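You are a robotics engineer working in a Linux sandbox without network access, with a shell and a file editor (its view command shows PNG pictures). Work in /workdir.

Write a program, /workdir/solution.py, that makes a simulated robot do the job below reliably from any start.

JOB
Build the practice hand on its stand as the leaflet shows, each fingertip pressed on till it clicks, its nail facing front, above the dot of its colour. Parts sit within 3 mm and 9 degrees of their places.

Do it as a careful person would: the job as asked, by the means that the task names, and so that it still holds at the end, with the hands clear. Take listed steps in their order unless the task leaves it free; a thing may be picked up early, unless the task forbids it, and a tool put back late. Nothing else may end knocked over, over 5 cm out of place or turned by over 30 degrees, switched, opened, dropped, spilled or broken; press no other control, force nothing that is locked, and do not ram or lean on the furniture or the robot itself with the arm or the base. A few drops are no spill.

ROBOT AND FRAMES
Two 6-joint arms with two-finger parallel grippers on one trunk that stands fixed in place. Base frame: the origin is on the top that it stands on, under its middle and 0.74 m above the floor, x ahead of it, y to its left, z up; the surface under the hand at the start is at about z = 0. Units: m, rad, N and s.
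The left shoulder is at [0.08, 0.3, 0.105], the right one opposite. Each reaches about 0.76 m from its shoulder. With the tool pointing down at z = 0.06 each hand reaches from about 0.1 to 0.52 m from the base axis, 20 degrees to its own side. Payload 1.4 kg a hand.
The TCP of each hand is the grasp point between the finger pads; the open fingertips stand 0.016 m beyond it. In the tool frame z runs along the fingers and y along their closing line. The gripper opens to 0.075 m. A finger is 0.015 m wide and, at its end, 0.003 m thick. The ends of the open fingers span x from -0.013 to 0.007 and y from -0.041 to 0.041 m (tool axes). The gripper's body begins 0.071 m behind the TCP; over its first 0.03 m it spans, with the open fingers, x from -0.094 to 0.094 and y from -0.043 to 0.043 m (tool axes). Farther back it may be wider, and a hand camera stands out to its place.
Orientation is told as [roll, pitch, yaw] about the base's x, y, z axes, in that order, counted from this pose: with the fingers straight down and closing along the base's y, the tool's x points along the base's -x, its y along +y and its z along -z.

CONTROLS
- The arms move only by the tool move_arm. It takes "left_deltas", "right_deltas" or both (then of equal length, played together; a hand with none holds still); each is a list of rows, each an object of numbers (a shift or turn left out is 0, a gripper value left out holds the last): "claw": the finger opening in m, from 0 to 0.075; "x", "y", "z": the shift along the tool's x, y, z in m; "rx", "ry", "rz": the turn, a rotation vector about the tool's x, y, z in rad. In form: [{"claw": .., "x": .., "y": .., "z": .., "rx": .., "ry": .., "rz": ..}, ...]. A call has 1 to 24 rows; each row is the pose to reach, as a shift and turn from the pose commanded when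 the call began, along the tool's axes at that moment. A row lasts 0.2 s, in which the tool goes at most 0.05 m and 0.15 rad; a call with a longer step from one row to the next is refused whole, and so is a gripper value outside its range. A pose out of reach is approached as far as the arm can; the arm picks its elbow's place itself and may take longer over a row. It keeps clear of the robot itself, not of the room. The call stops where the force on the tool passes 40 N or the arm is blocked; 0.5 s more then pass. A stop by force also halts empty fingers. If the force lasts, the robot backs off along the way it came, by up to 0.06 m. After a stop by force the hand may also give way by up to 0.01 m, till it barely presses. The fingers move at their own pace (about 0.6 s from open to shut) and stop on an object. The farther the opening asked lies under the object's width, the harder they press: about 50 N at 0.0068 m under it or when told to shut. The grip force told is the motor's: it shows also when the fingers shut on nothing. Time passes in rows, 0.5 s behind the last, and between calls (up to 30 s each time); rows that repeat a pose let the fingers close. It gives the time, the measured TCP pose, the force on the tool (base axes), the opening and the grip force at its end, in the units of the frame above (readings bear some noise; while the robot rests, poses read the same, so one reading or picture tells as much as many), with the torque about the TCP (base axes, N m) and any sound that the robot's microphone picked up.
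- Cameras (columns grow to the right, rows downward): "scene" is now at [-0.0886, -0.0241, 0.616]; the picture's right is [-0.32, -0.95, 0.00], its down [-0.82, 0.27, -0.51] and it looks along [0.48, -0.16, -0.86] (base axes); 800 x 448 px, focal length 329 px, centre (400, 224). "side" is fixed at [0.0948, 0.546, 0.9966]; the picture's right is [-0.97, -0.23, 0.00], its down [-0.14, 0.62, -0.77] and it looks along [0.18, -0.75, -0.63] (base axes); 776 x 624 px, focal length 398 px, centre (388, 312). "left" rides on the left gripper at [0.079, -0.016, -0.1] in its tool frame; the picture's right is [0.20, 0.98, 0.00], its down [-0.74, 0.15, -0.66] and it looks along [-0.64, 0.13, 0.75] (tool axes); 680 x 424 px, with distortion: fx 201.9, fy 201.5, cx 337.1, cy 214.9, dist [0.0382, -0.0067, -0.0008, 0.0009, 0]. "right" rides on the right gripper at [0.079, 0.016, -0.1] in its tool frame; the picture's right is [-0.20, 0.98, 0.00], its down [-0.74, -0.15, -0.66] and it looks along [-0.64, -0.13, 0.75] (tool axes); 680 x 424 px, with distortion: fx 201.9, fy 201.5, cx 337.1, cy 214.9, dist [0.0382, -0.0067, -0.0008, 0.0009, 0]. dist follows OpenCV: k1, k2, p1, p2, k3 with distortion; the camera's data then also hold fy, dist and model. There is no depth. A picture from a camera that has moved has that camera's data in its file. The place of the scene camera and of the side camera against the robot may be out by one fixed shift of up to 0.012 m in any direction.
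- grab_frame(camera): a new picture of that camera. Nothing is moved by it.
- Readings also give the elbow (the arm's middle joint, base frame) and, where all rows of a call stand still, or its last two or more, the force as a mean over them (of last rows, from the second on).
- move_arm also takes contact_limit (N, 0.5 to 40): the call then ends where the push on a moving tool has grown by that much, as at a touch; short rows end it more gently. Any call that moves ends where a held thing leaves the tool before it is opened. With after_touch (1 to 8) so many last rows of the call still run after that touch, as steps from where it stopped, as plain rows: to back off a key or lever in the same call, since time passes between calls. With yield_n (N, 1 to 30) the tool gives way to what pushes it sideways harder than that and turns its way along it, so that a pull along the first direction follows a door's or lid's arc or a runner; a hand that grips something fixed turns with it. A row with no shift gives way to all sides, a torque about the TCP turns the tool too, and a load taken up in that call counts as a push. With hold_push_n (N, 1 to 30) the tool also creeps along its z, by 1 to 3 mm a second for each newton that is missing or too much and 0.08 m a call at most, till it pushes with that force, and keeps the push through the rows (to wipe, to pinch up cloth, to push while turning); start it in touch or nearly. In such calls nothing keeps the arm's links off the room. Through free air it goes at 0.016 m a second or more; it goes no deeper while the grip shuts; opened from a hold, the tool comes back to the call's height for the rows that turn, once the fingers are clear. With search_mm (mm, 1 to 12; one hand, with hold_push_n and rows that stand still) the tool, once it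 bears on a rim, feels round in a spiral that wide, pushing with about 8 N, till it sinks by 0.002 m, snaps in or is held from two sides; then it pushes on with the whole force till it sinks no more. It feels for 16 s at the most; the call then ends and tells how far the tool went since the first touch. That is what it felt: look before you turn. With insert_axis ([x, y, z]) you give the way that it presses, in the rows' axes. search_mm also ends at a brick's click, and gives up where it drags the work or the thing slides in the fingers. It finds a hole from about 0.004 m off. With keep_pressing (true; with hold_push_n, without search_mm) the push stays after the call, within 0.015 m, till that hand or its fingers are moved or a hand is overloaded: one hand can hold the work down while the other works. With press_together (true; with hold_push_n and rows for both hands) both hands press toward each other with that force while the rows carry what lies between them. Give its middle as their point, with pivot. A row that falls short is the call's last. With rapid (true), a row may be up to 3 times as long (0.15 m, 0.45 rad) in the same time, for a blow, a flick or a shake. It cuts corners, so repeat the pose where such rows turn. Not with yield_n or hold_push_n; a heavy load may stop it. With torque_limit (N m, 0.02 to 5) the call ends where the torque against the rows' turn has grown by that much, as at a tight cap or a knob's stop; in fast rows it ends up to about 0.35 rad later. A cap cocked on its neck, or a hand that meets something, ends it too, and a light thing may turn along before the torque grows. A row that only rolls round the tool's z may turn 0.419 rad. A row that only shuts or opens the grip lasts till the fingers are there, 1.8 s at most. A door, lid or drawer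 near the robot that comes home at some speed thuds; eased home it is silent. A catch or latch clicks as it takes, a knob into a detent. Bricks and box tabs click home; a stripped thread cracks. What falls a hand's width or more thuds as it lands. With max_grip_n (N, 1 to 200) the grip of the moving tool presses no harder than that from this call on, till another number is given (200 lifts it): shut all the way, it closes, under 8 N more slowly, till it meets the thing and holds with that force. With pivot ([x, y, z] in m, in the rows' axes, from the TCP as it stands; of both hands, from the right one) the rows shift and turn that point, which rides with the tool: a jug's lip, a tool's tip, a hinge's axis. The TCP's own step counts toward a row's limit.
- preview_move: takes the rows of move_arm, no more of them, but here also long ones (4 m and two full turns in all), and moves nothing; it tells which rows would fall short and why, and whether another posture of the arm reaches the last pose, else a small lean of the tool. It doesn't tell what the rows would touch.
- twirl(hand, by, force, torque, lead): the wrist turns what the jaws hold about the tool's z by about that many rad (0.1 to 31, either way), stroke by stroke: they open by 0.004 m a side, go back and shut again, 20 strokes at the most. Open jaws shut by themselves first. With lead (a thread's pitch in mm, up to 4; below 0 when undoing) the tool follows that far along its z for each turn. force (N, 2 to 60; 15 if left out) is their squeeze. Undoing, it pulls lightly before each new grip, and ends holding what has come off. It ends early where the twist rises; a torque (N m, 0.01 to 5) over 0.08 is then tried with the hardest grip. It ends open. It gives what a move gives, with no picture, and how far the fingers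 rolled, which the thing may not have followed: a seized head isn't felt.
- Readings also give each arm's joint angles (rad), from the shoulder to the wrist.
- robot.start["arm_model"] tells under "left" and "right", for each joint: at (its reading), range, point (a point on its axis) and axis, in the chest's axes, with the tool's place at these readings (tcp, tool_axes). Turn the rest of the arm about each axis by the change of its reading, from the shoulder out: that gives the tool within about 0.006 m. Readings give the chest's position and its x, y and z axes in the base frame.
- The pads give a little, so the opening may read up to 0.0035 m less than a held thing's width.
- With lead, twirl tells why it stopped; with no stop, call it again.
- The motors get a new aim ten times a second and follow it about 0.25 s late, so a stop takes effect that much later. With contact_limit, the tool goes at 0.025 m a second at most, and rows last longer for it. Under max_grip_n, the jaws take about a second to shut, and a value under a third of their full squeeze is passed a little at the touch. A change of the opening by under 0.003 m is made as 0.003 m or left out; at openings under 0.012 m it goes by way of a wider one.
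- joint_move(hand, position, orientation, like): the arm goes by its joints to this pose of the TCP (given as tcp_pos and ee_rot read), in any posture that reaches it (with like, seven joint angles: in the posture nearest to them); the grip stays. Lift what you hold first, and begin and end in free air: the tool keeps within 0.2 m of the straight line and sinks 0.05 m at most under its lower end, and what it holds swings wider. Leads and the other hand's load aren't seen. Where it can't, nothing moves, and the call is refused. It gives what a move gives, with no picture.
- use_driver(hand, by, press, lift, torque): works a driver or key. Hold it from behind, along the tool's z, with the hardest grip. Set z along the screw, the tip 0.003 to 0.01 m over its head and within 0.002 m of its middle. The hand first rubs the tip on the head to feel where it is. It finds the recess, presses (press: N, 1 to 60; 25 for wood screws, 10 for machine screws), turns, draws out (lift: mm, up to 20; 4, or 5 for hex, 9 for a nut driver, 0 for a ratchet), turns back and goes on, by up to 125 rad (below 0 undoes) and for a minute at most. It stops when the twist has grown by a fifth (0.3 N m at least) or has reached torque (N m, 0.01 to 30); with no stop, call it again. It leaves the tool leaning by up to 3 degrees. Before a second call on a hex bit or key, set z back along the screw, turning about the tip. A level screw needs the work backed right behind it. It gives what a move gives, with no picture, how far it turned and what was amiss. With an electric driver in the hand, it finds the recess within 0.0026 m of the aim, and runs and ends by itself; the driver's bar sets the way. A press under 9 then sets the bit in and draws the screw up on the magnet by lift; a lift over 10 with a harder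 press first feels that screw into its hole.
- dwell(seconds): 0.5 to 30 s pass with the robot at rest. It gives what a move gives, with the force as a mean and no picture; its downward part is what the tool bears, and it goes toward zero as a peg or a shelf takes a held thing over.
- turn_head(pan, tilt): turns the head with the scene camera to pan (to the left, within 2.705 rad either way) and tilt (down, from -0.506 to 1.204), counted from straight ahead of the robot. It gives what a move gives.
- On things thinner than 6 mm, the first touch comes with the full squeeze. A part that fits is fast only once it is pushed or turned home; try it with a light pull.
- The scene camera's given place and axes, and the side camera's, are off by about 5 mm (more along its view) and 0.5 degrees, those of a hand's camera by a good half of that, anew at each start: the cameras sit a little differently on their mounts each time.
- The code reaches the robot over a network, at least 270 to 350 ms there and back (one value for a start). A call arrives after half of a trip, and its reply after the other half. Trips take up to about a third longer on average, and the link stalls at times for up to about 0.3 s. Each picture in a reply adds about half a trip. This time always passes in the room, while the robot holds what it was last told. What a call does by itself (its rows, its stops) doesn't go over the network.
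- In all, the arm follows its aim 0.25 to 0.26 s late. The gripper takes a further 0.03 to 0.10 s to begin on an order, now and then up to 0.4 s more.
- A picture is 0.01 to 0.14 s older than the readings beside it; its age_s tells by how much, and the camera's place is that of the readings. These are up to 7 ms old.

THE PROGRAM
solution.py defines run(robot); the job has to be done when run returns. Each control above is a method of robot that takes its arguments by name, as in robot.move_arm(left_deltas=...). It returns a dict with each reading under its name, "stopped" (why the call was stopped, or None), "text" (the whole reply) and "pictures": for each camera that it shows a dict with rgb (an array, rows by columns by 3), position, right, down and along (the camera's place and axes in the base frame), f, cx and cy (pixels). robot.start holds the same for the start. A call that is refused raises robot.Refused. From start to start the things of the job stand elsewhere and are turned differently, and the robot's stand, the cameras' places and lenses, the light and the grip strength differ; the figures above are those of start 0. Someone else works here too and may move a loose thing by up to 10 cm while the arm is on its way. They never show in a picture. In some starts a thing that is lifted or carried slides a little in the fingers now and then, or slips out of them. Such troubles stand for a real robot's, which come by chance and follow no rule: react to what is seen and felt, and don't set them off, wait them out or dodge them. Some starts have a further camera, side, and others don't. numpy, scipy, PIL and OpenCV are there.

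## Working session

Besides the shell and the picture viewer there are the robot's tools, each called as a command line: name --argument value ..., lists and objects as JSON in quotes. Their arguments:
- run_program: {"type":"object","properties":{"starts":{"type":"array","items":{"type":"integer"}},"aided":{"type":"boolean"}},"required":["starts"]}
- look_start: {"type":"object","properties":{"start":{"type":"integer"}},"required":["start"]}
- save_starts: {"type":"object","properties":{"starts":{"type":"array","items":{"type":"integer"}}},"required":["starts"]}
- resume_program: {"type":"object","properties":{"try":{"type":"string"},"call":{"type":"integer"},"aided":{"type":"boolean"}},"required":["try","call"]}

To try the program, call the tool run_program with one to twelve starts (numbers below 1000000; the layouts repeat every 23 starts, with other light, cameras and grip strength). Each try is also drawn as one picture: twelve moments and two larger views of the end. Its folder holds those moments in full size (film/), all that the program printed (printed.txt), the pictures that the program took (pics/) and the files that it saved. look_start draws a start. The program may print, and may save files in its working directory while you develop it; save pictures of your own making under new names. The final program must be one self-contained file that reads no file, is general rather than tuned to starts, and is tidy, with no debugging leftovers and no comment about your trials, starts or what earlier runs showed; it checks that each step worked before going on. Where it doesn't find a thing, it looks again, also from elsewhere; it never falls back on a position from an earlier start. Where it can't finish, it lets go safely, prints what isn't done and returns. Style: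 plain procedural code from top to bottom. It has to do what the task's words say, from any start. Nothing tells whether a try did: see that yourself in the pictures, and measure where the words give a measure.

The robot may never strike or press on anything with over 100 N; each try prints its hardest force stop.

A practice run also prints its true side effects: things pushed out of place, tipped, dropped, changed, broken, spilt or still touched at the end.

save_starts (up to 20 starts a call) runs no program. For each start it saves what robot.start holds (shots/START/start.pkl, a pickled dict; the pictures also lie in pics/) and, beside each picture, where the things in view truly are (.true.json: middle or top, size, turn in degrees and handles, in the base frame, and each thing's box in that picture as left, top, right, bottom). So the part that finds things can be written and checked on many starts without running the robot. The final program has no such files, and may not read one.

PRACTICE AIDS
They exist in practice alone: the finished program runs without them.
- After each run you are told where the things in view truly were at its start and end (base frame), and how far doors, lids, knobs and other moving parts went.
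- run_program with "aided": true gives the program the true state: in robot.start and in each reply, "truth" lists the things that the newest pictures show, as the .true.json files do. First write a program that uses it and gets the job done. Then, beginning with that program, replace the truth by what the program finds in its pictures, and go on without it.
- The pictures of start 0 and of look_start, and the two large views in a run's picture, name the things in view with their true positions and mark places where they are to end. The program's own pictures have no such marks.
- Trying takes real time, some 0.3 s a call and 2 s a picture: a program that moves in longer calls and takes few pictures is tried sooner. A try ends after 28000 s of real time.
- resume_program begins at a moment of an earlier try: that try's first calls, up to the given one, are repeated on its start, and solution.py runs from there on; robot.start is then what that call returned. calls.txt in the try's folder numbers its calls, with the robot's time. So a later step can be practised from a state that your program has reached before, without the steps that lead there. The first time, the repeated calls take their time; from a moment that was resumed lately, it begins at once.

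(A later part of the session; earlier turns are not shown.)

```bash
cd /workdir; cat src/m_run.py src/l_shove.py; cat src/b_arm.py
```

```text
# ---------------------------------------------------------------- the job

STEPS = (['wrist'], ['palm'], ['thumb', 'little finger', 'ring finger', 'index finger', 'long finger'],
         ['red tip', 'blue tip', 'teal tip', 'pink tip', 'yellow tip'])


def hand_shots(job):
    """Pictures of the hand on its stand, from its front and its back."""
    stand = where(job, 'stand')
    return close_shots(job, carry(stand, 0.14 * EZ), lambda _: [unit(EZ + side * stand[:3, 1]) for side in (-1, 1)], 0.21)


def overview(job):
    """Pictures of the whole table, from a little elsewhere each time."""
    aside, shots = np.eye(6)[0] * 0.15 * np.sin(2.4 * job['surveys']), []
    job['surveys'] += 1
    for hand in HANDS:
        for q in SURVEYS[hand]:
            swing_to(job, hand, q + aside)
            shots.append(take_shot(job, hand))
        swing_to(job, hand, PARKED[hand])
    return shots


def survey(job):
    """Look over the table, keep what is still where it was, and find everything else."""
    shots = overview(job)
    if job['tried'] and job['tried'][-1][0] not in job['placed']:
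        forget(job, job['tried'][-1][0])
    for name in known(job):
        loosen(job, name, doubt(2, 1, 0, 0) if name in PLATES else doubt(0.5, 1))
    if known(job):
        check_things(job, shots, known(job))
    lost = [name for name in PLATES if name not in known(job)]
    if lost:
        find_plates(job, shots, lost)
        require(set(PLATES) <= set(known(job)), 'the leaflet, the stand or a holder is not seen')
    if set(lost) & set(HOLDERS):
        tell_holders(job, shots)
    doubtful, job['room'] = [name for name in SEATS if name in missing(job) or name in job['placed']], []
    for name in missing(job):
        put(job, name, *expected_place(job, name))
    map_clutter(job, shots)
    if doubtful:
        check_things(job, shots + (hand_shots(job) if job['placed'] else []), doubtful)
    strike_off_lost(job)
    find_loose(job, shots)
    map_clutter(job, shots)


def strike_off_lost(job):
    for record in (job['placed'], job['done']):
        record.intersection_update(known(job))


def move_part(job, hand, name, grip, place):
    """Take a part and put it at a place; a tip that already sits on its stud is only pressed on."""
    job['tried'].append((name, grip['tool']))
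    grasp(job, hand, name, grip)
    if name not in job['placed']:
        lift(job, hand, name)
        bring(job, hand, name, place)
    if place['final']:
        job['arms'][hand]['haven'] = place
        job['placed'].add(name)
        if place['pressed']:
            press(job, hand, name)
        if place['pressed'] or name not in TIPS:
            job['done'].add(name)
    let_go(job, hand, name, place)


def build(job):
    """Do what is left of the leaflet's steps; a part that cannot be taken yet gets a second turn after the others of its step."""
    for step in STEPS:
        for name in step + step:
            for _ in range(5):
                moves = plan_moves(job, name) if name in known(job) and name not in job['done'] else []
                if not moves:
                    break
                move_part(job, moves[0][0], name, *moves[0][1:])
        left = [name for name in step if name not in job['done']]
        for name in [name for name in left if is_loose(job, name)][:1]:
            shove(job, name)
        require(not left, 'the ' + ', '.join(left) + ' cannot be found or taken yet')


def clear_hands(job):
    """Empty both hands and park them."""
    for hand in HANDS:
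        if job['arms'][hand]['holds']:
            put_back(job, hand)
        if job['surveys']:
            park(job, hand)
        else:
            take_aim(job, hand)
            rise(job, hand)
            swing_to(job, hand, PARKED[hand])


def work(job):
    """Take up the job from how things stand, and check the finished hand."""
    clear_hands(job)
    survey(job)
    if missing(job):
        clear_hands(job)
        survey(job)
    build(job)
    check_things(job, hand_shots(job), list(SEATS))
    strike_off_lost(job)
    require(job['done'].issuperset(SEATS), 'a part is no longer in its place')
    clear_hands(job)


def run(robot):
    job = new_job(robot)
    if any(attempt(work, job) for _ in range(10)):
        print('The practice hand is built.')
    else:
        attempt(clear_hands, job)
        print('Not done: ' + (', '.join(name for name in SEATS if name not in job['done']) or 'parking the arms') + '.')


# ---------------------------------------------------------------- freeing a part that no grip can take

def shoving_ways(job, name):
    """Level shifts of a loose part that run it into nothing and keep it on the table, those that free it best first."""
    T, random = where(job, name), job['random']
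    middle, others = carry(T, SHAPES[name]['centre']), surroundings(job, 'left', [name]) + ROBOT_POSTS
    points = carry(T, SHAPES[name]['hull'][::3])
    ways = np.array([length * turn(EZ * angle)[0] for angle in np.arange(0, 360, 12) * DEG for length in (0.035, 0.07)])
    rooms = np.array([clearance(others, np.insert(points + share * ways[:, None] + 0.003 * EZ, 3, 0, 2)) for share in (0, 0.3, 0.6, 1)])
    outside = beyond(job, ('stand', *HOLDERS), np.vstack([middle + ways, middle]))
    fine = (rooms.min(0) > np.minimum(rooms[0], 0) - 0.004) & (outside[:-1] < max(outside[-1], 0))
    reach = np.min([abs(norm(middle + ways - foot[:3, 3]) - 0.33) for foot in FOOT.values()], 0)
    return ways[fine][(0.3 * reach - rooms[-1] + random.normal(0, 0.004, len(ways)))[fine].argsort()]


def shoving_stroke(job, hand, name, way):
    """The first and the last tool pose of a stroke with which the shut jaws shift a part so far; None if there is no room for one."""
    T, random, count = where(job, name), job['random'], 1000
    middle, foot = carry(T, SHAPES[name]['centre']), foot_of(job, hand)
    behind = -((carry(T, SHAPES[name]['hull']) - middle) @ unit(way)).min()
    line = middle + np.linspace(-behind - 0.02, norm(way) - 0.6 * behind, 8)[:, None] * unit(way)
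    leans = random.normal(0, 0.5, (count, 3)) * [1, 1, 0]
    tools = np.array([pose(turn(lean) @ turn(EZ * random.uniform(0, 2 * np.pi)) @ POINTING_DOWN) @ shift(0, 0, -0.016) for lean in leans])
    height = max(ground_at(job, place) for place in line) + 0.008
    strokes = np.array([shift(*place[:2], height) @ tools for place in line])
    room = room_for(job, hand, backward(foot, strokes[0]), 0, NO_LOAD, surroundings(job, hand))
    for stage in strokes[1:]:
        some = np.flatnonzero(room > 0.003)
        room[some] = np.minimum(room[some], room_for(job, hand, backward(foot, stage[some]), 0, NO_LOAD, surroundings(job, hand, [name])))
    best = np.where(room > 0.003, 0.005 / np.maximum(room, 0.003) + norm(leans) + 3 * np.maximum(1 - backward(foot, strokes[0])[:, 2], 0), np.inf).argmin()
    return strokes[[0, -1], best] if room[best] > 0.003 else None


def shove(job, name):
    """Push a loose part a little way into the open; it then has to be found anew."""
    strokes = ((hand, way, shoving_stroke(job, hand, name, way)) for way in shoving_ways(job, name) for hand in HANDS)
    hand, way, stroke = next((each for each in strokes if each[2] is not None), [None] * 3)
    require(hand, f'the {name} can neither be taken nor pushed')
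    job['tried'].append((name, np.eye(4)))
    come_near(job, hand, lambda: stroke[0], 0, lambda: make_sure(job, hand, name), claw=0)
    trim(job, hand, np.eye(4), stroke[0], np.array([2, 2, 1.5, 40, 40, 40]) * MM, 2)
    follow(job, hand, straight(job, hand, stroke[1], 0.004), in_free_air=False)
    put(job, name, None, moved(where(job, name), way), doubt(5, 10))
    follow(job, hand, straight(job, hand, stroke[0]))


# ---------------------------------------------------------------- the arms' geometry

HANDS = ('left', 'right')
SIDE = {'left': 1, 'right': -1}
OTHER = {'left': 'right', 'right': 'left'}
POINTING_DOWN = np.diag([-1.0, 1, -1])
AXES = (2, 1, 1, 1, 0, 2)
LINKS = np.array([[0, 0, 0.105], [0.02, 0, 0], [0, 0, 0.264], [-0.06, 0, 0.245], [0, 0, 0.0739], [0, 0, 0]])
TCP = shift(0.044, 0, 0.1665)
LOWEST = np.array([-2.58, -1.536, 0.5, -1.536, -1.536, -2.059])
HIGHEST = np.array([2.58, 2.059, 3.054, 1.536, 1.536, 2.059])
MASSES = ((1, [0, 0, 0.13], 1.0), (2, [-0.05, 0, 0.13], 0.9), (3, [0, 0, 0.06], 0.45), (4, [0.04, 0, 0], 0.4), (5, [0, 0, 0.06], 0.8))
FLEX = np.array([0, 0.74, 0.59, 3.8, 10.2, 0]) * 0.001
DROOP = np.array([0, 0.6, 0.4, 1.9, 1.7, 0]) * 0.001
BACKLASH = np.array([2.7, 1.1, 0.1, 0.2, 0.9, 0.3]) * 0.001
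STIFFNESS = np.array([80.0, 80, 80, 10, 10, 10])
FOOT = {hand: shift(0.06, 0.3 * SIDE[hand], 0) for hand in HANDS}
PARKED = {hand: np.array([1.2 * SIDE[hand], 0.1, 0.8, 1.3, 0, 0]) for hand in HANDS}
FOOT_LEAN = np.array([5.4, 0.5, -1.5, -1.3, -16.6, 0]) * 0.001
MOUNT = {hand: spin(EZ, (-90 - 11.7 * SIDE[hand]) * DEG) @ spin(EX, 41.06 * DEG) @ spin(EZ, np.pi) for hand in HANDS}
MOUNT = {hand: moved(MOUNT[hand], [0.079, -0.0163 * SIDE[hand], -0.1003]) for hand in HANDS}


def link_frames(foot, q):
    """Poses of the six links, and last of the tool, for joint angles q (..., 6)."""
    frames = [foot]
    for k, axis in enumerate(AXES):
        a, b = (axis + 1) % 3, (axis + 2) % 3
        step = np.tile(shift(*LINKS[k]), q.shape[:-1] + (1, 1))
        step[..., a, a] = step[..., b, b] = np.cos(q[..., k])
        step[..., b, a], step[..., a, b] = np.sin(q[..., k]), -np.sin(q[..., k])
        frames.append(frames[-1] @ step)
    return frames[1:] + [frames[-1] @ TCP]


def forward(foot, q):
    return link_frames(foot, q)[-1]


def backward(foot, T):
    """Joint angles for the tool poses T (..., 4, 4); nan where they are out of reach."""
    T = inverse(foot) @ T @ inverse(TCP)
    x, y, z = np.moveaxis(T[..., :3, 3], -1, 0)
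    swivel = np.arctan2(y, x)
    c, s = np.cos(swivel)[..., None], np.sin(swivel)[..., None]
    out, aside = c * T[..., 0, :3] + s * T[..., 1, :3], c * T[..., 1, :3] - s * T[..., 0, :3]
    pitch = np.arctan2(out[..., 2], T[..., 2, 2]) % (2 * np.pi)
    x = np.hypot(x, y) - LINKS[1, 0] - LINKS[4, 2] * np.sin(pitch)
    z = z - LINKS[0, 2] - LINKS[4, 2] * np.cos(pitch)
    upper, lower = norm(LINKS[2]), norm(LINKS[3])
    bend = (x * x + z * z - upper ** 2 - lower ** 2) / (2 * upper * lower)
    bend = np.arccos(np.where(abs(bend) < 1, bend, np.nan))
    shoulder = np.arctan2(x, z) - np.arctan2(lower * np.sin(bend), upper + lower * np.cos(bend))
    elbow = bend - np.arctan2(LINKS[3, 0], LINKS[3, 2])
    return np.stack([swivel, shoulder, elbow, pitch - shoulder - elbow, -np.arcsin(aside[..., 2].clip(-1, 1)),
                     np.arctan2(aside[..., 0], aside[..., 1])], -1)


def joint_slopes(foot, q, T):
    """The nudge of pose T, which rides on the tool, for a turn of each joint."""
    return np.array([swing(F, T)[:, 3 + axis] for F, axis in zip(link_frames(foot, q), AXES)]).T


def torques(frames, place, force):
    """The torque about each joint of a force at a place."""
    joints = np.stack([F[..., :3, 3] for F in frames[:6]], -2)
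    axes = np.stack([F[..., :3, axis] for F, axis in zip(frames, AXES)], -2)
    return (np.cross(place[..., None, :] - joints, force) * axes).sum(-1)


def loads(q):
    """The torque of the arm's weight about each joint."""
    frames = link_frames(np.eye(4), q)
    return sum(torques(frames, frames[k][..., :3, :3] @ middle + frames[k][..., :3, 3], -9.81 * mass * EZ) * (np.arange(6) <= k)
               for k, middle, mass in MASSES)


def sag(q, effort=0.0):
    """How far the links hang off what their motors read, under their weight and the torques of a push."""
    load = loads(q) - effort
    return FLEX * load + DROOP * np.tanh(load / 0.1)


def read_tool(reading, hand):
    return pose(Rotation.from_euler('xyz', reading[hand + '_ee_rot']).as_matrix() @ POINTING_DOWN, reading[hand + '_tcp_pos'])


def camera_as_told(picture):
    U, _, V = np.linalg.svd(np.c_[picture['right'], picture['down'], picture['along']])
    return pose(U @ V, picture['position'])
```

```bash
cd /workdir; cat src/h_move.py src/i_plan.py
```

```text
# ---------------------------------------------------------------- moving
# A joint stays behind its aim by its friction, so each aim is set ahead by the lag last seen in that direction.

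PLAY = np.array([8, 19, 18, 21, 21, 13]) * 0.001
SHOULDER = np.eye(6)[1]
ROW_KEYS = ('x', 'y', 'z', 'rx', 'ry', 'rz')
JOINT_SETS = [np.flatnonzero(k >> np.arange(6) & 1) for k in range(64)]


def require(condition, trouble):
    if not condition:
        raise RuntimeError(trouble)


def attempt(step, *details):
    """Do a step, and tell whether it worked."""
    try:
        step(*details)
    except Exception as trouble:
        print(f'Trouble in {step.__name__}: {trouble}.')
        return False
    return True


def take_aim(job, hand):
    """Set the arm's aim to where the arm is, so that it is known again."""
    reading, arm = job['reading'], job['arms'][hand]
    arm.update(aim=arm['read'], effort=np.zeros(6))
    try:
        note(job, job['robot'].joint_move(hand=hand, position=list(reading[hand + '_tcp_pos']), orientation=list(reading[hand + '_ee_rot'])))
        arm['aim_known'] = True
    except job['robot'].Refused:
        arm['aim_known'] = False


def send(job, hand, aims, claw=None, **options):
    """Take the arm's aim through these joint angles, with rows added where a step is too long for one."""
    arm, steps = job['arms'][hand], []
    require(np.isfinite(aims).all(), 'a pose is out of reach')
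    if not arm['aim_known']:
        take_aim(job, hand)
    aims = [arm['aim'], *np.clip(aims, LOWEST + 0.004, HIGHEST - 0.004)]
    for a, b in zip(aims, aims[1:]):
        step = offset(forward(FOOT[hand], a), forward(FOOT[hand], b))
        count = int(max(norm(step[:3]) / 0.042, norm(step[3:]) / 0.13, abs(b - a).max() / 0.25)) + 1
        steps += list(np.linspace(a, b, count + 1)[1:])
    for k in range(0, len(steps), 24):
        now = forward(FOOT[hand], arm['aim'])
        rows = [dict(zip(ROW_KEYS, offset(now, T).tolist())) for T in forward(FOOT[hand], np.array(steps[k:k + 24]))]
        rows = rows if claw is None else [dict(row, claw=float(np.clip(claw, 0, 0.075))) for row in rows]
        note(job, job['robot'].move_arm(**{hand + '_deltas': rows}, **options))
        stopped = job['reading']['stopped'] or ('it fell short' if 'short by' in job['reading']['text'] else None)
        arm.update(aim=steps[k:k + 24][-1], aim_known=not stopped)
        if stopped:
            ways = np.array(steps[k:] + steps[-1:]) - arm['read']
            onward = ways[norm(ways[:-1] * JOINT_REACH).argmin() + 1]
            arm['refused'].append(arm['read'] + SHUNNED * onward / norm(onward * JOINT_REACH))
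        require(not stopped, f'the move was stopped ({stopped})')


def lag_of(arm, way, q):
    """The lead that joints need to go their way (1 or -1), or to rest midway (0); the shoulder's grows with its load."""
    return arm['lag'].mean(0) + way * np.diff(arm['lag'], axis=0)[0] / 2 * (1 + SHOULDER * (0.095 * abs(loads(q)) - 0.58))


def sticking(q):
    """How far each joint may stop from where it is sent."""
    return 0.0025 * np.maximum(1, 0.33 * loads(q)[1] * np.array([0, 1, 1, 0, 0, 0]))


def slop_at(q):
    """How far off in height the tool may stop."""
    return sticking(q)[1] * norm(forward(np.eye(4), q)[:2, 3])


def follow(job, hand, path, claw=None, in_free_air=True):
    """Take the links through these angles and leave them at rest."""
    arm, path = job['arms'][hand], np.array(path)
    require(np.isfinite(path).all(), 'a pose is out of reach')
    last, going, way, aims = joints_of(job, hand), np.zeros(6), arm['way'], []
    for q, read in zip(path, path - misreading(arm) - sag(path)):
        moving = (abs(q - last) > 0.0008) | (np.sign(q - last) == going)
        going, last = np.where(moving, np.sign(q - last), going), np.where(moving, q, last)
        way = np.where(going == 0, way, going)
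        wanted = read + BACKLASH * way
        aims.append(wanted + lag_of(arm, going, q))
    arm.update(way=way, effort=np.zeros(6))
    send(job, hand, aims + aims[-1:] * 2 + [wanted + lag_of(arm, 0, last)], claw)
    short = np.clip(wanted - arm['read'], -0.008, 0.008) * in_free_air
    arm['lag'] += 0.4 * short * np.array([going < 0, going > 0])
    arm['lag'] = np.clip(arm['lag'], PLAY * [[-2.0], [0.1]], PLAY * [[-0.1], [2.0]])


def straight(job, hand, T, step=0.006):
    """Joint angles that take the tool from where it is to T in a straight line."""
    now = where(job, hand)
    way, about = T[:3, 3] - now[:3, 3], offset(now, T)[3:]
    count = int(max(norm(way) / step, norm(about) / (6 * step))) + 1
    return backward(foot_of(job, hand), np.array([pose(now[:3, :3] @ turn(about * t), now[:3, 3] + way * t) for t in np.arange(1, count + 1) / count]))


def trim(job, hand, riding, goal, allowed, times=4, drift=np.zeros(6)):
    """Bring a pose that rides on the tool to the goal by turning few joints, since each one stops a little off.
    Where it stands too high, it is counted on to drift by so much for each metre as it comes down."""
    scale = (np.eye(6) + np.outer(drift, np.eye(6)[2])) / allowed[:, None]
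    for _ in range(times):
        q, T = joints_of(job, hand), where(job, hand) @ riding
        error, slopes = scale @ offset(T, goal), scale @ joint_slopes(foot_of(job, hand), q, T)
        best, least, scatter = np.zeros(6), error @ error - 1, ((0.7 * sticking(q) * slopes) ** 2).sum(0)
        for joints in JOINT_SETS[1:]:
            change = np.zeros(6)
            change[joints] = np.linalg.lstsq(slopes[:, joints], error, rcond=None)[0]
            left = norm(error - slopes @ change) ** 2 + scatter[joints].sum() + (norm(change) / 0.05) ** 2
            if left < least:
                best, least = change, left
        if not best.any():
            return
        follow(job, hand, [q + best])


def bear(job, hand, riding, steps):
    """Push with a point that rides on the tool: each step is a pose for it and a force and torque in its axes."""
    arm, foot, aims = job['arms'][hand], foot_of(job, hand), []
    for T, wrench in steps:
        q, above = backward(foot, np.array([T, T @ shift(0, 0, 0.004)]) @ inverse(riding))
        require(np.isfinite([q, above]).all(), 'a pose is out of reach')
        arm.update(effort=joint_slopes(foot, q, T).T @ wrench, way=np.sign(q - above))
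        aims.append(q - misreading(arm) - sag(q, arm['effort']) + BACKLASH * arm['way'] + lag_of(arm, np.clip((q - above) / 0.003, -1, 1), q) + arm['effort'] / STIFFNESS)
    send(job, hand, aims)


def relax(job, hand):
    """Stop pushing, and leave the links where they are."""
    arm = job['arms'][hand]
    read = arm['read'] + arm['sag'] - sag(arm['read'])
    arm['effort'] = np.zeros(6)
    send(job, hand, [read + lag_of(arm, 0, read)] * 2)


# ---------------------------------------------------------------- finding ways

FREE = 0.022
JOINT_REACH = np.array([0.45, 0.45, 0.4, 0.27, 0.2, 0.14])
TUCKED = np.array([-0.6, 1.45, 1.45, 0, 0])


def between(a, b, step=0.012):
    return np.linspace(a, b, int(norm((b - a) * JOINT_REACH) / step) + 2)


def way_out(job, hand, q, gap):
    """The way (joint angles, from q on) that leads best from a tight spot into free air, in up to three legs."""
    foot, load, obstacles = foot_of(job, hand), load_of(job, hand), surroundings(job, hand)
    require(np.isfinite(q).all(), 'a pose is out of reach')
    chain, steps, (out, across, _) = q[None], np.arange(0, 0.125, 0.007), turn(EZ * q[0]).T
    for _ in range(3):
        T, best, most = forward(foot, chain[-1]), chain[-1:], -np.inf
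        back, side = -T[:3, 2], T[:3, 0]
        for pitch, way in product((0, 2.5, -2.5), (back, EZ + back, EZ, EZ - out, EZ + out, EZ + back - side, EZ + back + side, side, -side)):
            leg = backward(foot, np.array([pose(turn(across * pitch * d) @ T[:3, :3], T[:3, 3] + d * unit(way)) for d in steps]))
            room = room_for(job, hand, leg, gap, load, obstacles, FREE)
            worst = np.minimum.accumulate(room)
            gain = np.where(worst >= min(0.5 * room[0], room[0] - 0.001), room + 3 * (worst - room[0]) - 0.04 * steps, -np.inf)
            if gain.max() > most + 0.002:
                best, most = leg[:gain.argmax() + 1], gain.max()
            if most > FREE - 0.006:
                return np.vstack([chain, best[1:]])
        chain = np.vstack([chain, best[1:]])
        if len(best) == 1:
            break
    return chain


def find_way(job, hand, start, goal, gap, wanted):
    """Corners (joint angles) of a way from start to goal that has the wanted room except near its ends; None if none is found."""
    foot, random = foot_of(job, hand), job['random']
    load, obstacles = load_of(job, hand), surroundings(job, hand)
    misread = misreading(job['arms'][hand])
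    ends = np.clip([start, goal], LOWEST + misread + 0.01, HIGHEST + misread - 0.01)
    slack = room_for(job, hand, ends, gap, load, obstacles)
    slack = np.minimum(0.7 * slack, slack - 0.001)

    def is_free(q):
        need = (slack + 160 * wanted ** 2 * norm((q[:, None] - ends) * JOINT_REACH)).min(1)
        return room_for(job, hand, q, gap, load, obstacles) >= np.minimum(need, wanted)

    def grow(tree, target):
        way = min(tree, key=lambda way: norm((way[-1] - target) * JOINT_REACH))
        line = between(way[-1], target)
        free = np.cumprod(is_free(line)).sum()
        tree.append(way + [target if free == len(line) else line[max(free - 3, 0)]])
        return free == len(line)

    trees = [[ends[0]]], [[ends[1]]]
    for k in range(300):
        end, tree = ends[k % 2], trees[k % 2]
        if grow(tree, trees[1 - k % 2][-1][-1]):
            corners, way = trees[0][-1] + trees[1][-1][::-1], [ends[0]]
            while corners:
                farthest = next(n for n in range(len(corners))[::-1] if n == 0 or is_free(between(way[-1], corners[n])).all())
                way, corners = way + [corners[farthest]], corners[farthest + 1:]
            return way
        raised = backward(foot, moved(forward(foot, end), 0.1 * EZ))
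        around = raised if k % 6 < 2 and np.isfinite(raised).all() else np.r_[end[0], TUCKED] if k % 6 < 4 else end
        grow(tree, around + (k > 3) * random.uniform(0.1, 0.6) * random.normal([0, -0.4, -0.4, -0.4, 0, 0]))
    return None


def get_clear(job, hand):
    """Leave a tight spot."""
    chain = way_out(job, hand, joints_of(job, hand), job['arms'][hand]['gap'])
    if len(chain) > 1:
        follow(job, hand, chain[1:])


def is_parked(job, hand):
    return abs(joints_of(job, hand) - PARKED[hand]).max() < 0.15


def park(job, hand):
    if not is_parked(job, hand):
        go_to(job, hand, PARKED[hand])


def travel(job, hand, goal, claw=None):
    park(job, OTHER[hand])
    go_to(job, hand, goal, claw)


def go_to(job, hand, goal, claw=None):
    """Take the arm to the goal (joint angles) through free air."""
    get_clear(job, hand)
    gap = max(job['arms'][hand]['gap'], claw or 0)
    corners = next(filter(None, (find_way(job, hand, joints_of(job, hand), goal, gap, wanted) for wanted in (0.027, 0.018, 0.012, 0.007))), None)
    require(corners is not None, 'there is no free way')
    follow(job, hand, [q for a, b in zip(corners, corners[1:]) for q in [*between(a, b, 0.045)[1:], b]], claw)


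def come_near(job, hand, aim, gap, check=None, claw=None):
    """Travel to the free air nearest to a tool pose, have a look there, and go the rest of the way; aim gives the pose as it is now known."""
    for _ in range(3):
        T = aim()
        chain = way_out(job, hand, backward(foot_of(job, hand), T), gap)
        travel(job, hand, chain[-1], claw)
        if check:
            check()
        if norm(offset(T, aim()) * [1, 1, 1, 0.1, 0.1, 0.1]) < 0.015:
            break
    foot = foot_of(job, hand)
    rest = backward(foot, aim() @ inverse(T) @ forward(foot, chain[::-1]))
    within = ease_at(job, hand, rest) > 0
    require(within[-1], 'a pose is out of reach')
    follow(job, hand, rest[within])
```

```bash
cd /workdir; cat src/i_regrip.py; cat src/g_room.py
```

```text
# ---------------------------------------------------------------- choosing grips

BACK_OFF = 0.022
SLACK, LEEWAY = 0.003, 0.0014
END_ON = -40  # at this tilt of the tool its camera looks along a held part, and cannot tell how that leans


def peg_length(name):
    return abs(peg_of(name)[2]) * MM


def half_width(name, z, around):
    """Half the width of a part at height z (mm), along a line turned from front-to-back."""
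    rows = SHAPES[name]['lofts'][0 if z >= 0 else -1] / MM
    a, b, r = (np.interp(z, rows[:, 0], rows[:, k]) for k in (1, 2, 3))
    return (a - r) * abs(np.sin(around * DEG)) + (b - r) * abs(np.cos(around * DEG)) + r


def grip_spots(name):
    """Where a part can be held: height (mm), turn of the closing line from front-to-back (degrees), depth in the jaws (mm), cost."""
    if name == 'wrist':
        return [(z, around, depth, 0.5 * (around > 0) + 0.5 * (around % 90 > 0)) for z in (32, 22) for around in (0, 60, 75, 90, 105, 120) for depth in (1, 8)]
    if name == 'palm':
        by_faces = [(z, 0, depth, cost) for z, cost in ((73, 0.3), (68, 0), (52, 0.1), (36, 0.4)) for depth in (1, 8)]
        by_tenon = [(-12.5, around, depth, 0) for around in (0, 90) for depth in (4, 8)]
        return by_faces + by_tenon + [(0, around, depth, 6) for around in (80, 85, 90, 95, 100) for depth in (9, 13)]
    if name in FINGERS:
        length = FINGERS[name][0]
        spots = [(length - 7, 9, 0.3), (length - 13, 6, 0.1), (0.6 * length, 2, 0), (0.6 * length, 11, 0.4)]
    else:
        spots = [(11, 7, 0), (13, 10, 0.2), (11, 12.5, 0.6)]
    return [(z, around, depth, cost) for z, depth, cost in spots for around in range(-75, 91, 15)]


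def skew_of(tools):
    """How far the jaws close askew on a part's oval, which may turn it: from 0 to 1."""
    return 2 * abs(tools[..., 0, 1] * tools[..., 1, 1])


def grips_on(name):
    """Tool poses in a part's axes that hold it, with the width between the jaws, a cost, and whether it bears a push from below."""
    tilts = np.r_[-130:-60:10, -60:61:5, 70:131:10]
    leans = np.array([spin(EY, -tilt * DEG) @ pose(POINTING_DOWN) for tilt in tilts])
    tools, widths, costs, firm, part = [], [], [], [], [obstacle(SHAPES[name], np.eye(4))]
    for z, around, depth, cost in grip_spots(name):
        width = round(4 * half_width(name, z, around)) / 2 * MM
        ahead = 0.5 + 0.2 * depth if z else -5.5  # the palm widens above its heel, which only the jaws' front edges can take
        for half_turn in (0, 180):
            each = shift(0, 0, z * MM) @ spin(EZ, (around + half_turn) * DEG) @ leans @ shift(ahead * MM, 0, -depth * MM)
            opened, shut = (clearance(part, balls_at(each, gripper_balls('left', width + more)), 0.01) for more in (0.008, -0.004))
            fits = (opened > 0.0015) & (shut < 0)
            tools.append(each[fits])
            widths.append(np.full(fits.sum(), width))
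            firm.append(np.full(fits.sum(), z != 0))
            costs.append(cost + 0.6 * skew_of(each[fits]) + ((tilts[fits] - 10) / 60) ** 2 + 2.5 * np.exp(-((tilts[fits] - END_ON) / 20) ** 2))
    return dict(tool=np.concatenate(tools), width=np.concatenate(widths), cost=np.concatenate(costs), firm=np.concatenate(firm))


def grip_costs(job, hand, name, grips, place, obstacles=None):
    """What it costs to take or leave a part at a place with each grip; without obstacles, a quick guess."""
    tools, foot = where(job, place['on']) @ place['seat'] @ grips['tool'], foot_of(job, hand)
    rows = np.flatnonzero((tools[:, 2] @ CORNER_BALLS[0].T - CORNER_BALLS[1]).min(1) > 0)
    held, opening = grips['tool'][rows], LEEWAY if place['final'] else SLACK
    stages = [(tools[rows], opening), (tools[rows] @ shift(0, 0, -BACK_OFF), opening), (shift(0, 0, peg_length(name) + 0.012) @ tools[rows], -0.001)]
    angles = np.array([backward(foot, T) for T, _ in stages])
    frames = link_frames(foot, angles[0])
    pressed = place.get('pressed', False)
    effort = torques(frames, frames[-1][:, :3, 3], -25 * EZ * pressed)
    ease = ease_at(job, hand, np.vstack([angles, [angles[0] + effort / STIFFNESS]])).min(0)
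    room = np.where(ease > 0.05, 0.012, -1.0)
    if obstacles is not None:
        for q, opening in zip([*angles, angles[:2].mean(0)], [opening, opening, -0.001, opening]):
            for width in np.unique(grips['width']):
                some = np.flatnonzero((room > 0.0006) & (grips['width'][rows] == width))
                room[some] = np.minimum(room[some], room_for(job, hand, q[some], width + 2 * opening, NO_LOAD, obstacles, 0.012))
    costs = np.full(len(tools), np.inf, np.float32)
    cost = 0.002 / np.maximum(room, 0.0006) + 0.04 / np.maximum(ease, 0.05) + 0.6 * (obstacles is None)
    stretch = np.maximum(1.05 - angles[..., 2].min(0), 0)
    cost += 0.3 * norm(effort[:, 3:]) + 15 * stretch ** 2 + pressed * (5 * skew_of(held) + 8 * ramp(held[:, 2, 2], -0.5, 0))
    cost += 9 * ~grips['firm'][rows] * (place['seat'][2, 2] > 0.9)
    if place['socket']:
        mouth = (inverse(MOUNT[hand]) @ np.linalg.inv(held) @ [0, 0, -peg_length(name) - 0.025, 1]).T
        cost += 25 * stretch ** 2 + 2.5 * np.maximum(1.2 - angles[0, :, 2], 0) + 15 * ramp(-mouth[1] / mouth[2], 0.85, 1.1)
        cost += 7 * (name == 'wrist') * abs(held[:, 0, 1]) + np.where(grips['firm'][rows], 0, np.inf)
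    costs[rows] = np.where(room > 0.0006, cost, np.inf)
    return costs


CORNER_BALLS = np.array([(5, 0, 16, 1000), (-94, 0, -49, 1000), (88, 0, -113, 1000), (-44, 50, -79, 1000), (-44, -50, -79, 1000)]) * MM, np.array([0, 0, 24, 12, 12]) * MM


# ---------------------------------------------------------------- planning the way of a part

ROBOT_POSTS = [post(*T[:2, 3], 0, 0.1, 0.1) for T in (np.eye(4), *FOOT.values())]


def ground_at(job, place):
    """The height of what a loose part would rest on there."""
    tops = [PLATES[name] * MM for name in known(job) if name in ('stand', *HOLDERS)
            and distance(SHAPES[name]['lofts'][:1], carry(inverse(where(job, name)), place[None]) * [1, 1, 0] - 0.005 * EZ) < 0]
    if job['placed'] == {'wrist'} and 'wrist' in known(job):
        top = (where(job, 'wrist') @ SEATS['palm'][1])[:3, 3]
        tops += [top[2]] * int(norm(place - top) < 0.075 and place[2] > top[2] - 0.015)
    return max(tops, default=0.0)


def height_of(job, name, T):
    """How far a part at pose T is above what it would rest on."""
    points = carry(T, SHAPES[name]['hull'])
    lowest = points[points[:, 2].argmin()]
    return lowest[2] - ground_at(job, lowest)


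def is_upright(name, T):
    return T[2, 2] > np.cos((3 if name == 'wrist' else 14) * DEG)


def free_spots(job, name, base, span):
    """Random spots, on the holders or between what stands on the table, that are level within one radius and free within another."""
    random, plates = job['random'], [where(job, plate) for plate in ('stand', *HOLDERS)]
    spots = [carry(T, random.uniform(-1, 1, (15, 3)) * [0.1 - base, 0.12 - base, 0]) for T in plates[1:]]
    spots += [random.dirichlet([0.4] * 6, 40) @ [T[:3, 3] for T in (*plates, where(job, 'leaflet'), *FOOT.values())]]
    stores = np.array([(where(job, on) @ T)[:3, 3] for on, T in STORES.values()])
    things = surroundings(job, 'left', [name, *HOLDERS]) + ROBOT_POSTS
    for spot in np.vstack(spots):
        grounds = {ground_at(job, spot + base * turn(EZ * angle)[0]) for angle in np.arange(8) * np.pi / 4}
        spot = np.r_[spot[:2], max(grounds)]
        room = min(norm(stores - spot).min() - base - 0.008, clearance(things, np.r_[spot, span][None, None])[0])
        if len(grounds) == 1 and room > 0.005 and sample(job['clutter'], spot[None, :2] / CELL + 50)[0] < 0.002:
            yield spot


def resting_places(job, name, rested):
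    """Some places where a part can be left to be taken anew: in its socket on the holder, standing, or lying on the side that it lay on.
    The palm can also lie across the top of the wrist, which is high enough for a jaw to get under it."""
    places = [dict(on=STORES[name][0], seat=STORES[name][1] @ spin(EZ, half), socket=True, cost=3) for half in (0, np.pi) if name not in TIPS]
    for yaw, face in product((np.arange(12) + job['random'].random()) * 30 * DEG, (-1, 1) * (name == 'palm')):
        seat = SEATS[name][1] @ spin(EZ, yaw) @ spin(EX, face * 92 * DEG) @ shift(-4 * MM, face * 15.7 * MM, -38 * MM)
        places.append(dict(on='wrist', seat=seat, socket=False, cost=3))
    attitudes = [(np.eye(3), 2 if name in TIPS else 2.5 if name == 'wrist' else 6)]
    attitudes += [(turn(EX * np.copysign(91 * DEG, rested[2, 1])), 2.5)] * int(rested[2, 2] < 0.8)
    for R, cost in attitudes:
        outline = SHAPES[name]['hull'] @ R.T
        low = outline[outline[:, 2] < outline[:, 2].min() + 0.015]
        middle = np.r_[low[:, :2].min(0) / 2 + low[:, :2].max(0) / 2, low[:, 2].min()]
        for spot in free_spots(job, name, *(norm((points - middle)[:, :2]).max() + 0.008 for points in (low, outline))):
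            seats = [shift(*spot) @ spin(EZ, yaw) @ pose(R, -middle) for yaw in (np.arange(6) + job['random'].random()) * 60 * DEG]
            places += [dict(on=None, seat=seat, socket=False, cost=cost + 0.5 * (spot[2] == 0)) for seat in seats]
    return [dict(place, final=False) for place in places]


def cheapest_chain(costs, grip_cost, place_cost, goals):
    """The cheapest way from the first place to a goal in at most three moves, as (cost, [(from, grip, to), ...])."""
    best, chains = np.float32([0] + [np.inf] * (len(costs) - 1)), [[]] * len(costs)
    for _ in range(3):
        taking = best[:, None] + costs
        source = taking.argmin(0)
        leaving = taking.min(0) + grip_cost + costs + place_cost[:, None]
        grip = leaving.argmin(1)
        better = leaving.min(1) < best
        chains = [chains[source[grip[k]]] + [(source[grip[k]], grip[k], k)] if better[k] else chains[k] for k in range(len(costs))]
        best = np.minimum(best, leaving.min(1))
    goal = min(goals, key=lambda k: best[k])
    return best[goal], chains[goal]


def plan_moves(job, name):
    """The moves (hand, grip, place) that bring a part to its seat; empty if there are none. A tip may be left on its stud, to be pressed on with another grip."""
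    grips, (on, seat) = grips_on(name), SEATS[name]
    count = len(grips['cost'])
    for T in [T for part, T in job['tried'] if part == name]:
        grips['cost'] += 1.0 * (np.einsum('nij,ij->n', grips['tool'][:, :3, :3], T[:3, :3]) > 1 + 2 * np.cos(12 * DEG))
    places = [dict(on=None, seat=where(job, name), socket=False, final=False, cost=0)]
    places += [dict(on=on, seat=T, socket=True, final=True, pressed=name in TIPS, cost=0) for T in alike(name, seat)]
    goals, obstacles = range(1, len(places)), [surroundings(job, hand, [name]) for hand in HANDS]
    if name in TIPS and name not in job['placed']:
        places.append(dict(places[1], pressed=False, cost=2.5))
    costs, checked = np.zeros((0, 2 * count), np.float32), set()
    for limit in [np.inf] if name in job['placed'] else [5.5, 10, 11, 13, 17, np.inf, np.inf, np.inf]:
        costs = np.vstack([costs] + [np.concatenate([grip_costs(job, hand, name, grips, place) for hand in HANDS]) for place in places[len(costs):]])
        while True:
            cost, chain = cheapest_chain(costs, np.float32(np.tile(grips['cost'], 2)), np.float32([place['cost'] for place in places]), goals)
            doubtful = {(k, grip // count) for a, grip, b in chain for k in (a, b)} - checked
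            if not doubtful:
                break
            for k, side in doubtful:
                costs[k, side * count:][:count] = grip_costs(job, HANDS[side], name, grips, places[k], obstacles[side])
            checked |= doubtful
        if cost < limit:
            return [(HANDS[grip // count], {key: value[grip % count] for key, value in grips.items()}, dict(places[b], total=cost)) for _, grip, b in chain]
        places += resting_places(job, name, places[0]['seat'])
    return []


# ---------------------------------------------------------------- keeping clear of things

def jaw_balls():
    balls = []
    for z in (16, 12, 8, 3, -2, -8, -14, -21, -29, -38, -47, -56, -65):
        back, front, thin, thick = (np.interp(z, JAW[:, 0], JAW[:, k]) for k in range(1, 5))
        for t in np.linspace(0, 1, int((front - back) / (5 if z > -15 else 11)) + 2):
            balls += [(back + t * (front - back), y, z, 0) for y in (0, thin + t * (thick - thin))]
    return np.array(balls) * MM


def string_of_balls(a, b, count):
    return np.linspace(a, b, count) * MM


JAW_BALLS = jaw_balls()
BODY_BALLS = np.vstack([string_of_balls((x, -44, -79, 12), (x, 44, -79, 12), 6) for x in (-86, -66, -46, -26, -6)]
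                       + [string_of_balls((-44, 0, -110, 34), (-44, 0, -185, 34), 4), string_of_balls((-88, -25, -98, 13), (-88, 25, -98, 13), 3)])
CAMERA_BALLS = string_of_balls((-15, 0, -135, 8), (65, 16, -120, 8), 6), string_of_balls((88, 17, -113, 24), (0, 0, 0, 0), 1)
LINK_BALLS = {1: np.vstack([string_of_balls((0, 0, 88, 52), (0, 0, 220, 50), 4), np.array([0, 0, 264, 85]) * MM]),
              2: string_of_balls((-55, 0, 20, 42), (-60, 0, 245, 38), 7),
              3: string_of_balls((-15, 0, 74, 34), (-80, 0, 74, 34), 3)}
NO_LOAD = np.zeros((0, 4))
# The robot stops an arm whose outline would enter one of its own zones; each is given by two ends and a radius (mm).
JAW_OUTLINE = np.vstack([string_of_balls((0, -2, 10, 5), (-55, 16, -42, 0), 4), string_of_balls((-2, 6, -28, 9), (-5, 14, -65, 13), 2)])
BODY_OUTLINE = np.vstack([string_of_balls((-76, y, -64, 19), (-5, y, -65, 13), 3) for y in (-24, 24)]
                         + [string_of_balls((-75, 0, -96, 15), (-45, 0, -180, 30), 4), string_of_balls((-18, 0, -126, 0), (85, 19, -111, 12), 4)])
ARM_ZONES = [((4, -74, 39), (4, 74, 39), 42), ((10, 0, -4), (10, 0, -2), 59), ((11, 0, 19), (-11, 0, 279), 42), ((10, 0, -10), (-100, 0, 200), 90)]
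POLE_ZONES = [((3, 0, 0), (3, 0, 28), 55), ((20, 0, 22), (-185, 0, 532), 36)]
SHUNNED = 0.02  # a posture at which an arm was stopped is kept this far off
CELL = 0.02  # the grid of the map of things that are no part of the job


def gripper_balls(hand, gap):
    """Balls (x, y, z, radius) that cover the gripper, in the tool's axes."""
    jaw = JAW_BALLS + [0, gap / 2, 0, 0]
    return np.vstack([jaw, jaw * [1, -1, 1, 1], BODY_BALLS, np.vstack(CAMERA_BALLS) * [1, -SIDE[hand], 1, 1]])


def balls_at(T, balls):
    places = balls[:, :3] @ np.swapaxes(T[..., :3, :3], -1, -2) + T[..., None, :3, 3]
    return np.concatenate([places, np.broadcast_to(balls[:, 3:], places.shape[:-1] + (1,))], -1)


def arm_balls(foot, q):
    frames = link_frames(foot, q)
    return np.concatenate([balls_at(frames[k], balls) for k, balls in LINK_BALLS.items()], -2)


def distance(lofts, points):
    """How far points lie outside the lofts; below zero inside."""
    nearest = np.full(len(points), np.inf)
    x, y, z = points.T
    for rows in lofts:
        a, b, r, x0, y0 = (np.interp(z, rows[:, 0], rows[:, k]) if np.ptp(rows[:, k]) else rows[0, k] for k in range(1, 6))
        u, v = abs(x - x0) - a + r, abs(y - y0) - b + r
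        side = np.hypot(np.maximum(u, 0), np.maximum(v, 0)) + np.minimum(np.maximum(u, v), 0) - r
        end = np.maximum(rows[0, 0] - z, z - rows[-1, 0])
        nearest = np.minimum(nearest, np.hypot(np.maximum(side, 0), np.maximum(end, 0)) + np.minimum(np.maximum(side, end), 0))
    return nearest


def obstacle(shape, T, margin=0.0):
    return dict(lofts=shape['lofts'], middle=carry(T, shape['centre']), radius=shape['radius'], back=inverse(T), margin=margin)


def clearance(obstacles, balls, enough=0.03):
    """For each set of balls (sets, balls, 4) the least room to the obstacles, up to what is enough."""
    room = np.full(len(balls), enough)
    middle = balls[..., :3].mean(1)
    radius = (norm(balls[..., :3] - middle[:, None]) + balls[..., 3]).max(1)
    for thing in obstacles:
        reach = thing['radius'] + thing['margin'] + enough
        near = np.flatnonzero(norm(middle - thing['middle']) < radius + reach)
        row, column = np.nonzero(((balls[near, :, :3] - thing['middle']) ** 2).sum(-1) < (balls[near, :, 3] + reach) ** 2)
        if len(row):
            close = balls[near[row], column]
            np.minimum.at(room, near[row], distance(thing['lofts'], carry(thing['back'], close[:, :3])) - close[:, 3] - thing['margin'])
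    return room


def post(x, y, low, high, radius):
    """An upright cylinder as an obstacle."""
    half = (high - low) / 2
    lofts = [loft([(-half, radius, radius, radius), (half, radius, radius, radius)])]
    return obstacle(dict(lofts=lofts, centre=np.zeros(3), radius=np.hypot(half, radius)), shift(x, y, low + half))


def rides_on(job, name, carrier):
    while name not in (carrier, None, *HANDS):
        name = job['things'][name]['on']
    return name == carrier


def surroundings(job, hand, without=()):
    """The things that an arm has to keep clear of."""
    return job['room'] + [obstacle(SHAPES[name], where(job, name), 0.008 * (name == 'leaflet')) for name in known(job)
                          if name not in without and not rides_on(job, name, hand)]


def load_of(job, hand):
    """Points on the part that a hand holds, as balls in the tool's axes."""
    name = job['arms'][hand]['holds']
    if name is None:
        return NO_LOAD
    bulk = SHAPES[name]['bulk']
    _, keep = np.unique(np.rint(bulk / 0.005), axis=0, return_index=True)
    return np.c_[carry(job['things'][name]['pose'], bulk[keep]), np.zeros(len(keep))]


def zone_room(balls, T, zone):
    """The least room of each set of balls to a zone that lies at T."""
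    a, b = (T[..., None, :3, :3] @ (np.array(end) * MM) + T[..., None, :3, 3] for end in zone[:2])
    along = np.clip(((balls[..., :3] - a) * (b - a)).sum(-1) / norm(b - a) ** 2, 0, 1)
    return (norm(balls[..., :3] - a - along[..., None] * (b - a)) - balls[..., 3]).min(-1) - zone[2] * MM


def room_in_robot(hand, read, gap, load):
    """The room that an arm has to the robot's own zones while the other one is parked; the last centimetre counts for little."""
    own, other = link_frames(FOOT[hand], read), link_frames(FOOT[OTHER[hand]], PARKED[OTHER[hand]])
    jaw = JAW_OUTLINE + [0, gap / 2, 0, 0]
    tool = balls_at(own[-1], np.vstack([jaw, jaw * [1, -1, 1, 1], BODY_OUTLINE * [1, -SIDE[hand], 1, 1], load[::12]]))
    arm = np.concatenate([tool, arm_balls(FOOT[hand], read)], -2)
    rooms = [zone_room(tool, T, zone) for T, zone in zip([FOOT[hand], *own[:2]], ARM_ZONES)]
    rooms += [zone_room(arm, T, zone) for T, zone in zip([FOOT[OTHER[hand]], *other[:3], np.eye(4), np.eye(4)], ARM_ZONES + POLE_ZONES)]
    return np.maximum(np.min(rooms, 0) - 0.007, np.min(rooms, 0) / 4)


def ease_at(job, hand, q):
    """How far the joints are from the ends of their ranges."""
    read = q - misreading(job['arms'][hand])
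    return np.nan_to_num(np.minimum(read - LOWEST, HIGHEST - read).min(-1))


def room_for(job, hand, q, gap, load, obstacles, enough=0.03):
    """The room that an arm has at joint angles q (n, 6), with this opening and load; -1 out of range."""
    room, ease, read = np.full(len(q), -1.0), ease_at(job, hand, q), q - misreading(job['arms'][hand])
    fine, foot, balls = np.flatnonzero(ease > 0.005), foot_of(job, hand), np.vstack([gripper_balls(hand, gap), load])
    for k in range(0, len(fine), 200):
        rows = fine[k:k + 200]
        tool = forward(foot, q[rows])
        sets = balls_at(tool, balls), arm_balls(foot, q[rows])
        above_table = [(b[..., 2] - b[..., 3] - sample(job['clutter'], b[..., :2] / CELL + 50)).min(1) for b in sets]
        wrist = carry(inverse(foot), (tool @ inverse(TCP))[:, :3, 3])
        off_axis = wrist[:, 0] * np.cos(q[rows, 0]) + wrist[:, 1] * np.sin(q[rows, 0]) - 0.045
        refused = [norm((read[rows] - each) * JOINT_REACH) - SHUNNED for each in job['arms'][hand]['refused']]
        around = [clearance(obstacles, b, enough) for b in sets] + [room_in_robot(hand, read[rows], gap, load)]
        room[rows] = np.min([*around, *above_table, off_axis, 0.9 * ease[rows], *refused], 0)
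    return room
```

```bash
cd /workdir; grep -n "" runs/047_start121/log.txt | sed -n '1,2000p' | grep -n -i "yellow\|TROUBLE\|blocked" | cut -c1-260 | head -60; ls runs/047_start121 | head -20
```

```text
402:402:PLAN yellow tip R t-0 p-0 Nup > L t55 p180 SEAT 8.7 cpu 137 call 701
418:418:RESULT yellow tip Nup False 1.2 -1.3 0.1 0.1 -0.8 -26.8 cpu 139 call 729
419:419:PLAN yellow tip L t55 p180 SEAT 5.3 cpu 140 call 729
430:430:   search yellow tip 14 False
431:431:   search yellow tip 50 0.42 False
471:471:   ! call 807 move_arm stopped in row 3 (left hand): the arm was blocked (hand on something outside); the commanded pose is now the measured one ['stopped in row 3 (left hand): the arm was blocked (hand on something outside); the commanded pose is now 
472:472:TROUBLE RuntimeError('the move was stopped (stopped in row 3 (left hand): the arm was blocked (hand on something outside); the commanded pose is now the measured one)') work:110>build:83>move_part:83>move_part:69>press:90>press:214>push:160>bear:131>se
474:474:TROUBLE RuntimeError('the yellow tip is not where it was') let_go:230>make_sure:18 cpu 145 call 812
475:475:CHECK missing ['yellow tip'] cpu 148 call 846
476:476:CHECK missing ['yellow tip'] cpu 153 call 852
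480:480:CHECK missing ['long finger', 'yellow tip'] cpu 179 call 919
481:481:CHECK missing ['yellow tip'] cpu 183 call 927
484:484:TROUBLE RuntimeError('the yellow tip cannot be found or taken yet') work:110>build:87 cpu 201 call 956
485:485:CHECK missing ['long finger', 'yellow tip'] cpu 203 call 987
486:486:CHECK missing ['long finger', 'yellow tip'] cpu 208 call 993
490:490:CHECK missing ['yellow tip'] cpu 236 call 1069
491:491:CHECK missing ['yellow tip'] cpu 240 call 1073
556:556:TROUBLE RuntimeError('the yellow tip cannot be found or taken yet') work:110>build:87 cpu 273 call 1194
557:557:CHECK missing ['yellow tip'] cpu 275 call 1227
558:558:CHECK missing ['yellow tip'] cpu 279 call 1231
559:559:IDENT yellow tip [ 0.365 -0.148  0.012] 4 tilt 94 cpu 290 call 1244
560:560:PLAN yellow tip NONE cpu 473 call 1244
561:561:PLAN yellow tip NONE cpu 641 call 1244
564:564:PLAN shoved yellow tip [ 0.345 -0.181  0.01 ] cpu 642 call 1253
565:565:TROUBLE RuntimeError('the yellow tip cannot be found or taken yet') work:110>build:87 cpu 642 call 1253
566:566:CHECK missing ['yellow tip'] cpu 645 call 1286
567:567:CHECK missing ['yellow tip'] cpu 649 call 1292
568:568:IDENT yellow tip [ 0.357 -0.192  0.012] 4 tilt 92 cpu 659 call 1307
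569:569:PLAN yellow tip NONE cpu 675 call 1307
570:570:PLAN yellow tip NONE cpu 690 call 1307
573:573:PLAN shoved yellow tip [ 0.355 -0.223  0.009] cpu 690 call 1315
574:574:TROUBLE RuntimeError('the yellow tip cannot be found or taken yet') work:110>build:87 cpu 690 call 1315
575:575:CHECK missing ['yellow tip'] cpu 693 call 1348
576:576:CHECK missing ['yellow tip'] cpu 697 call 1351
577:577:IDENT yellow tip [ 0.351 -0.193  0.012] 4 tilt 92 cpu 707 call 1367
578:578:PLAN yellow tip NONE cpu 804 call 1367
579:579:PLAN yellow tip NONE cpu 903 call 1367
582:582:PLAN shoved yellow tip [ 0.363 -0.253  0.009] cpu 904 call 1379
583:583:TROUBLE RuntimeError('the yellow tip cannot be found or taken yet') work:110>build:87 cpu 904 call 1379
584:584:CHECK missing ['yellow tip'] cpu 906 call 1412
585:585:CHECK missing ['yellow tip'] cpu 910 call 1418
586:586:IDENT yellow tip [ 0.347 -0.2    0.012] 4 tilt 91 cpu 921 call 1433
587:587:PLAN yellow tip R t80 p-90 Nlie > L t70 p-90 SEAT 13.0 cpu 929 call 1433
603:603:RESULT yellow tip Nlie False -2.5 0.1 0.0 30.3 -22.4 68.7 cpu 931 call 1462
604:604:PLAN yellow tip L t70 p-90 SEAT 8.5 cpu 933 call 1462
635:635:RESULT yellow tip SEAT True -0.0 0.1 0.2 7.9 16.3 9.0 cpu 935 call 1507
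calls.txt
cp_1039.pkl
cp_1086.pkl
cp_1117.pkl
cp_1152.pkl
cp_1197.pkl
cp_1256.pkl
cp_130.pkl
cp_1318.pkl
cp_1382.pkl
cp_1433.pkl
cp_1462.pkl
cp_168.pkl
cp_203.pkl
cp_237.pkl
cp_270.pkl
cp_299.pkl
cp_332.pkl
cp_369.pkl
cp_415.pkl
```

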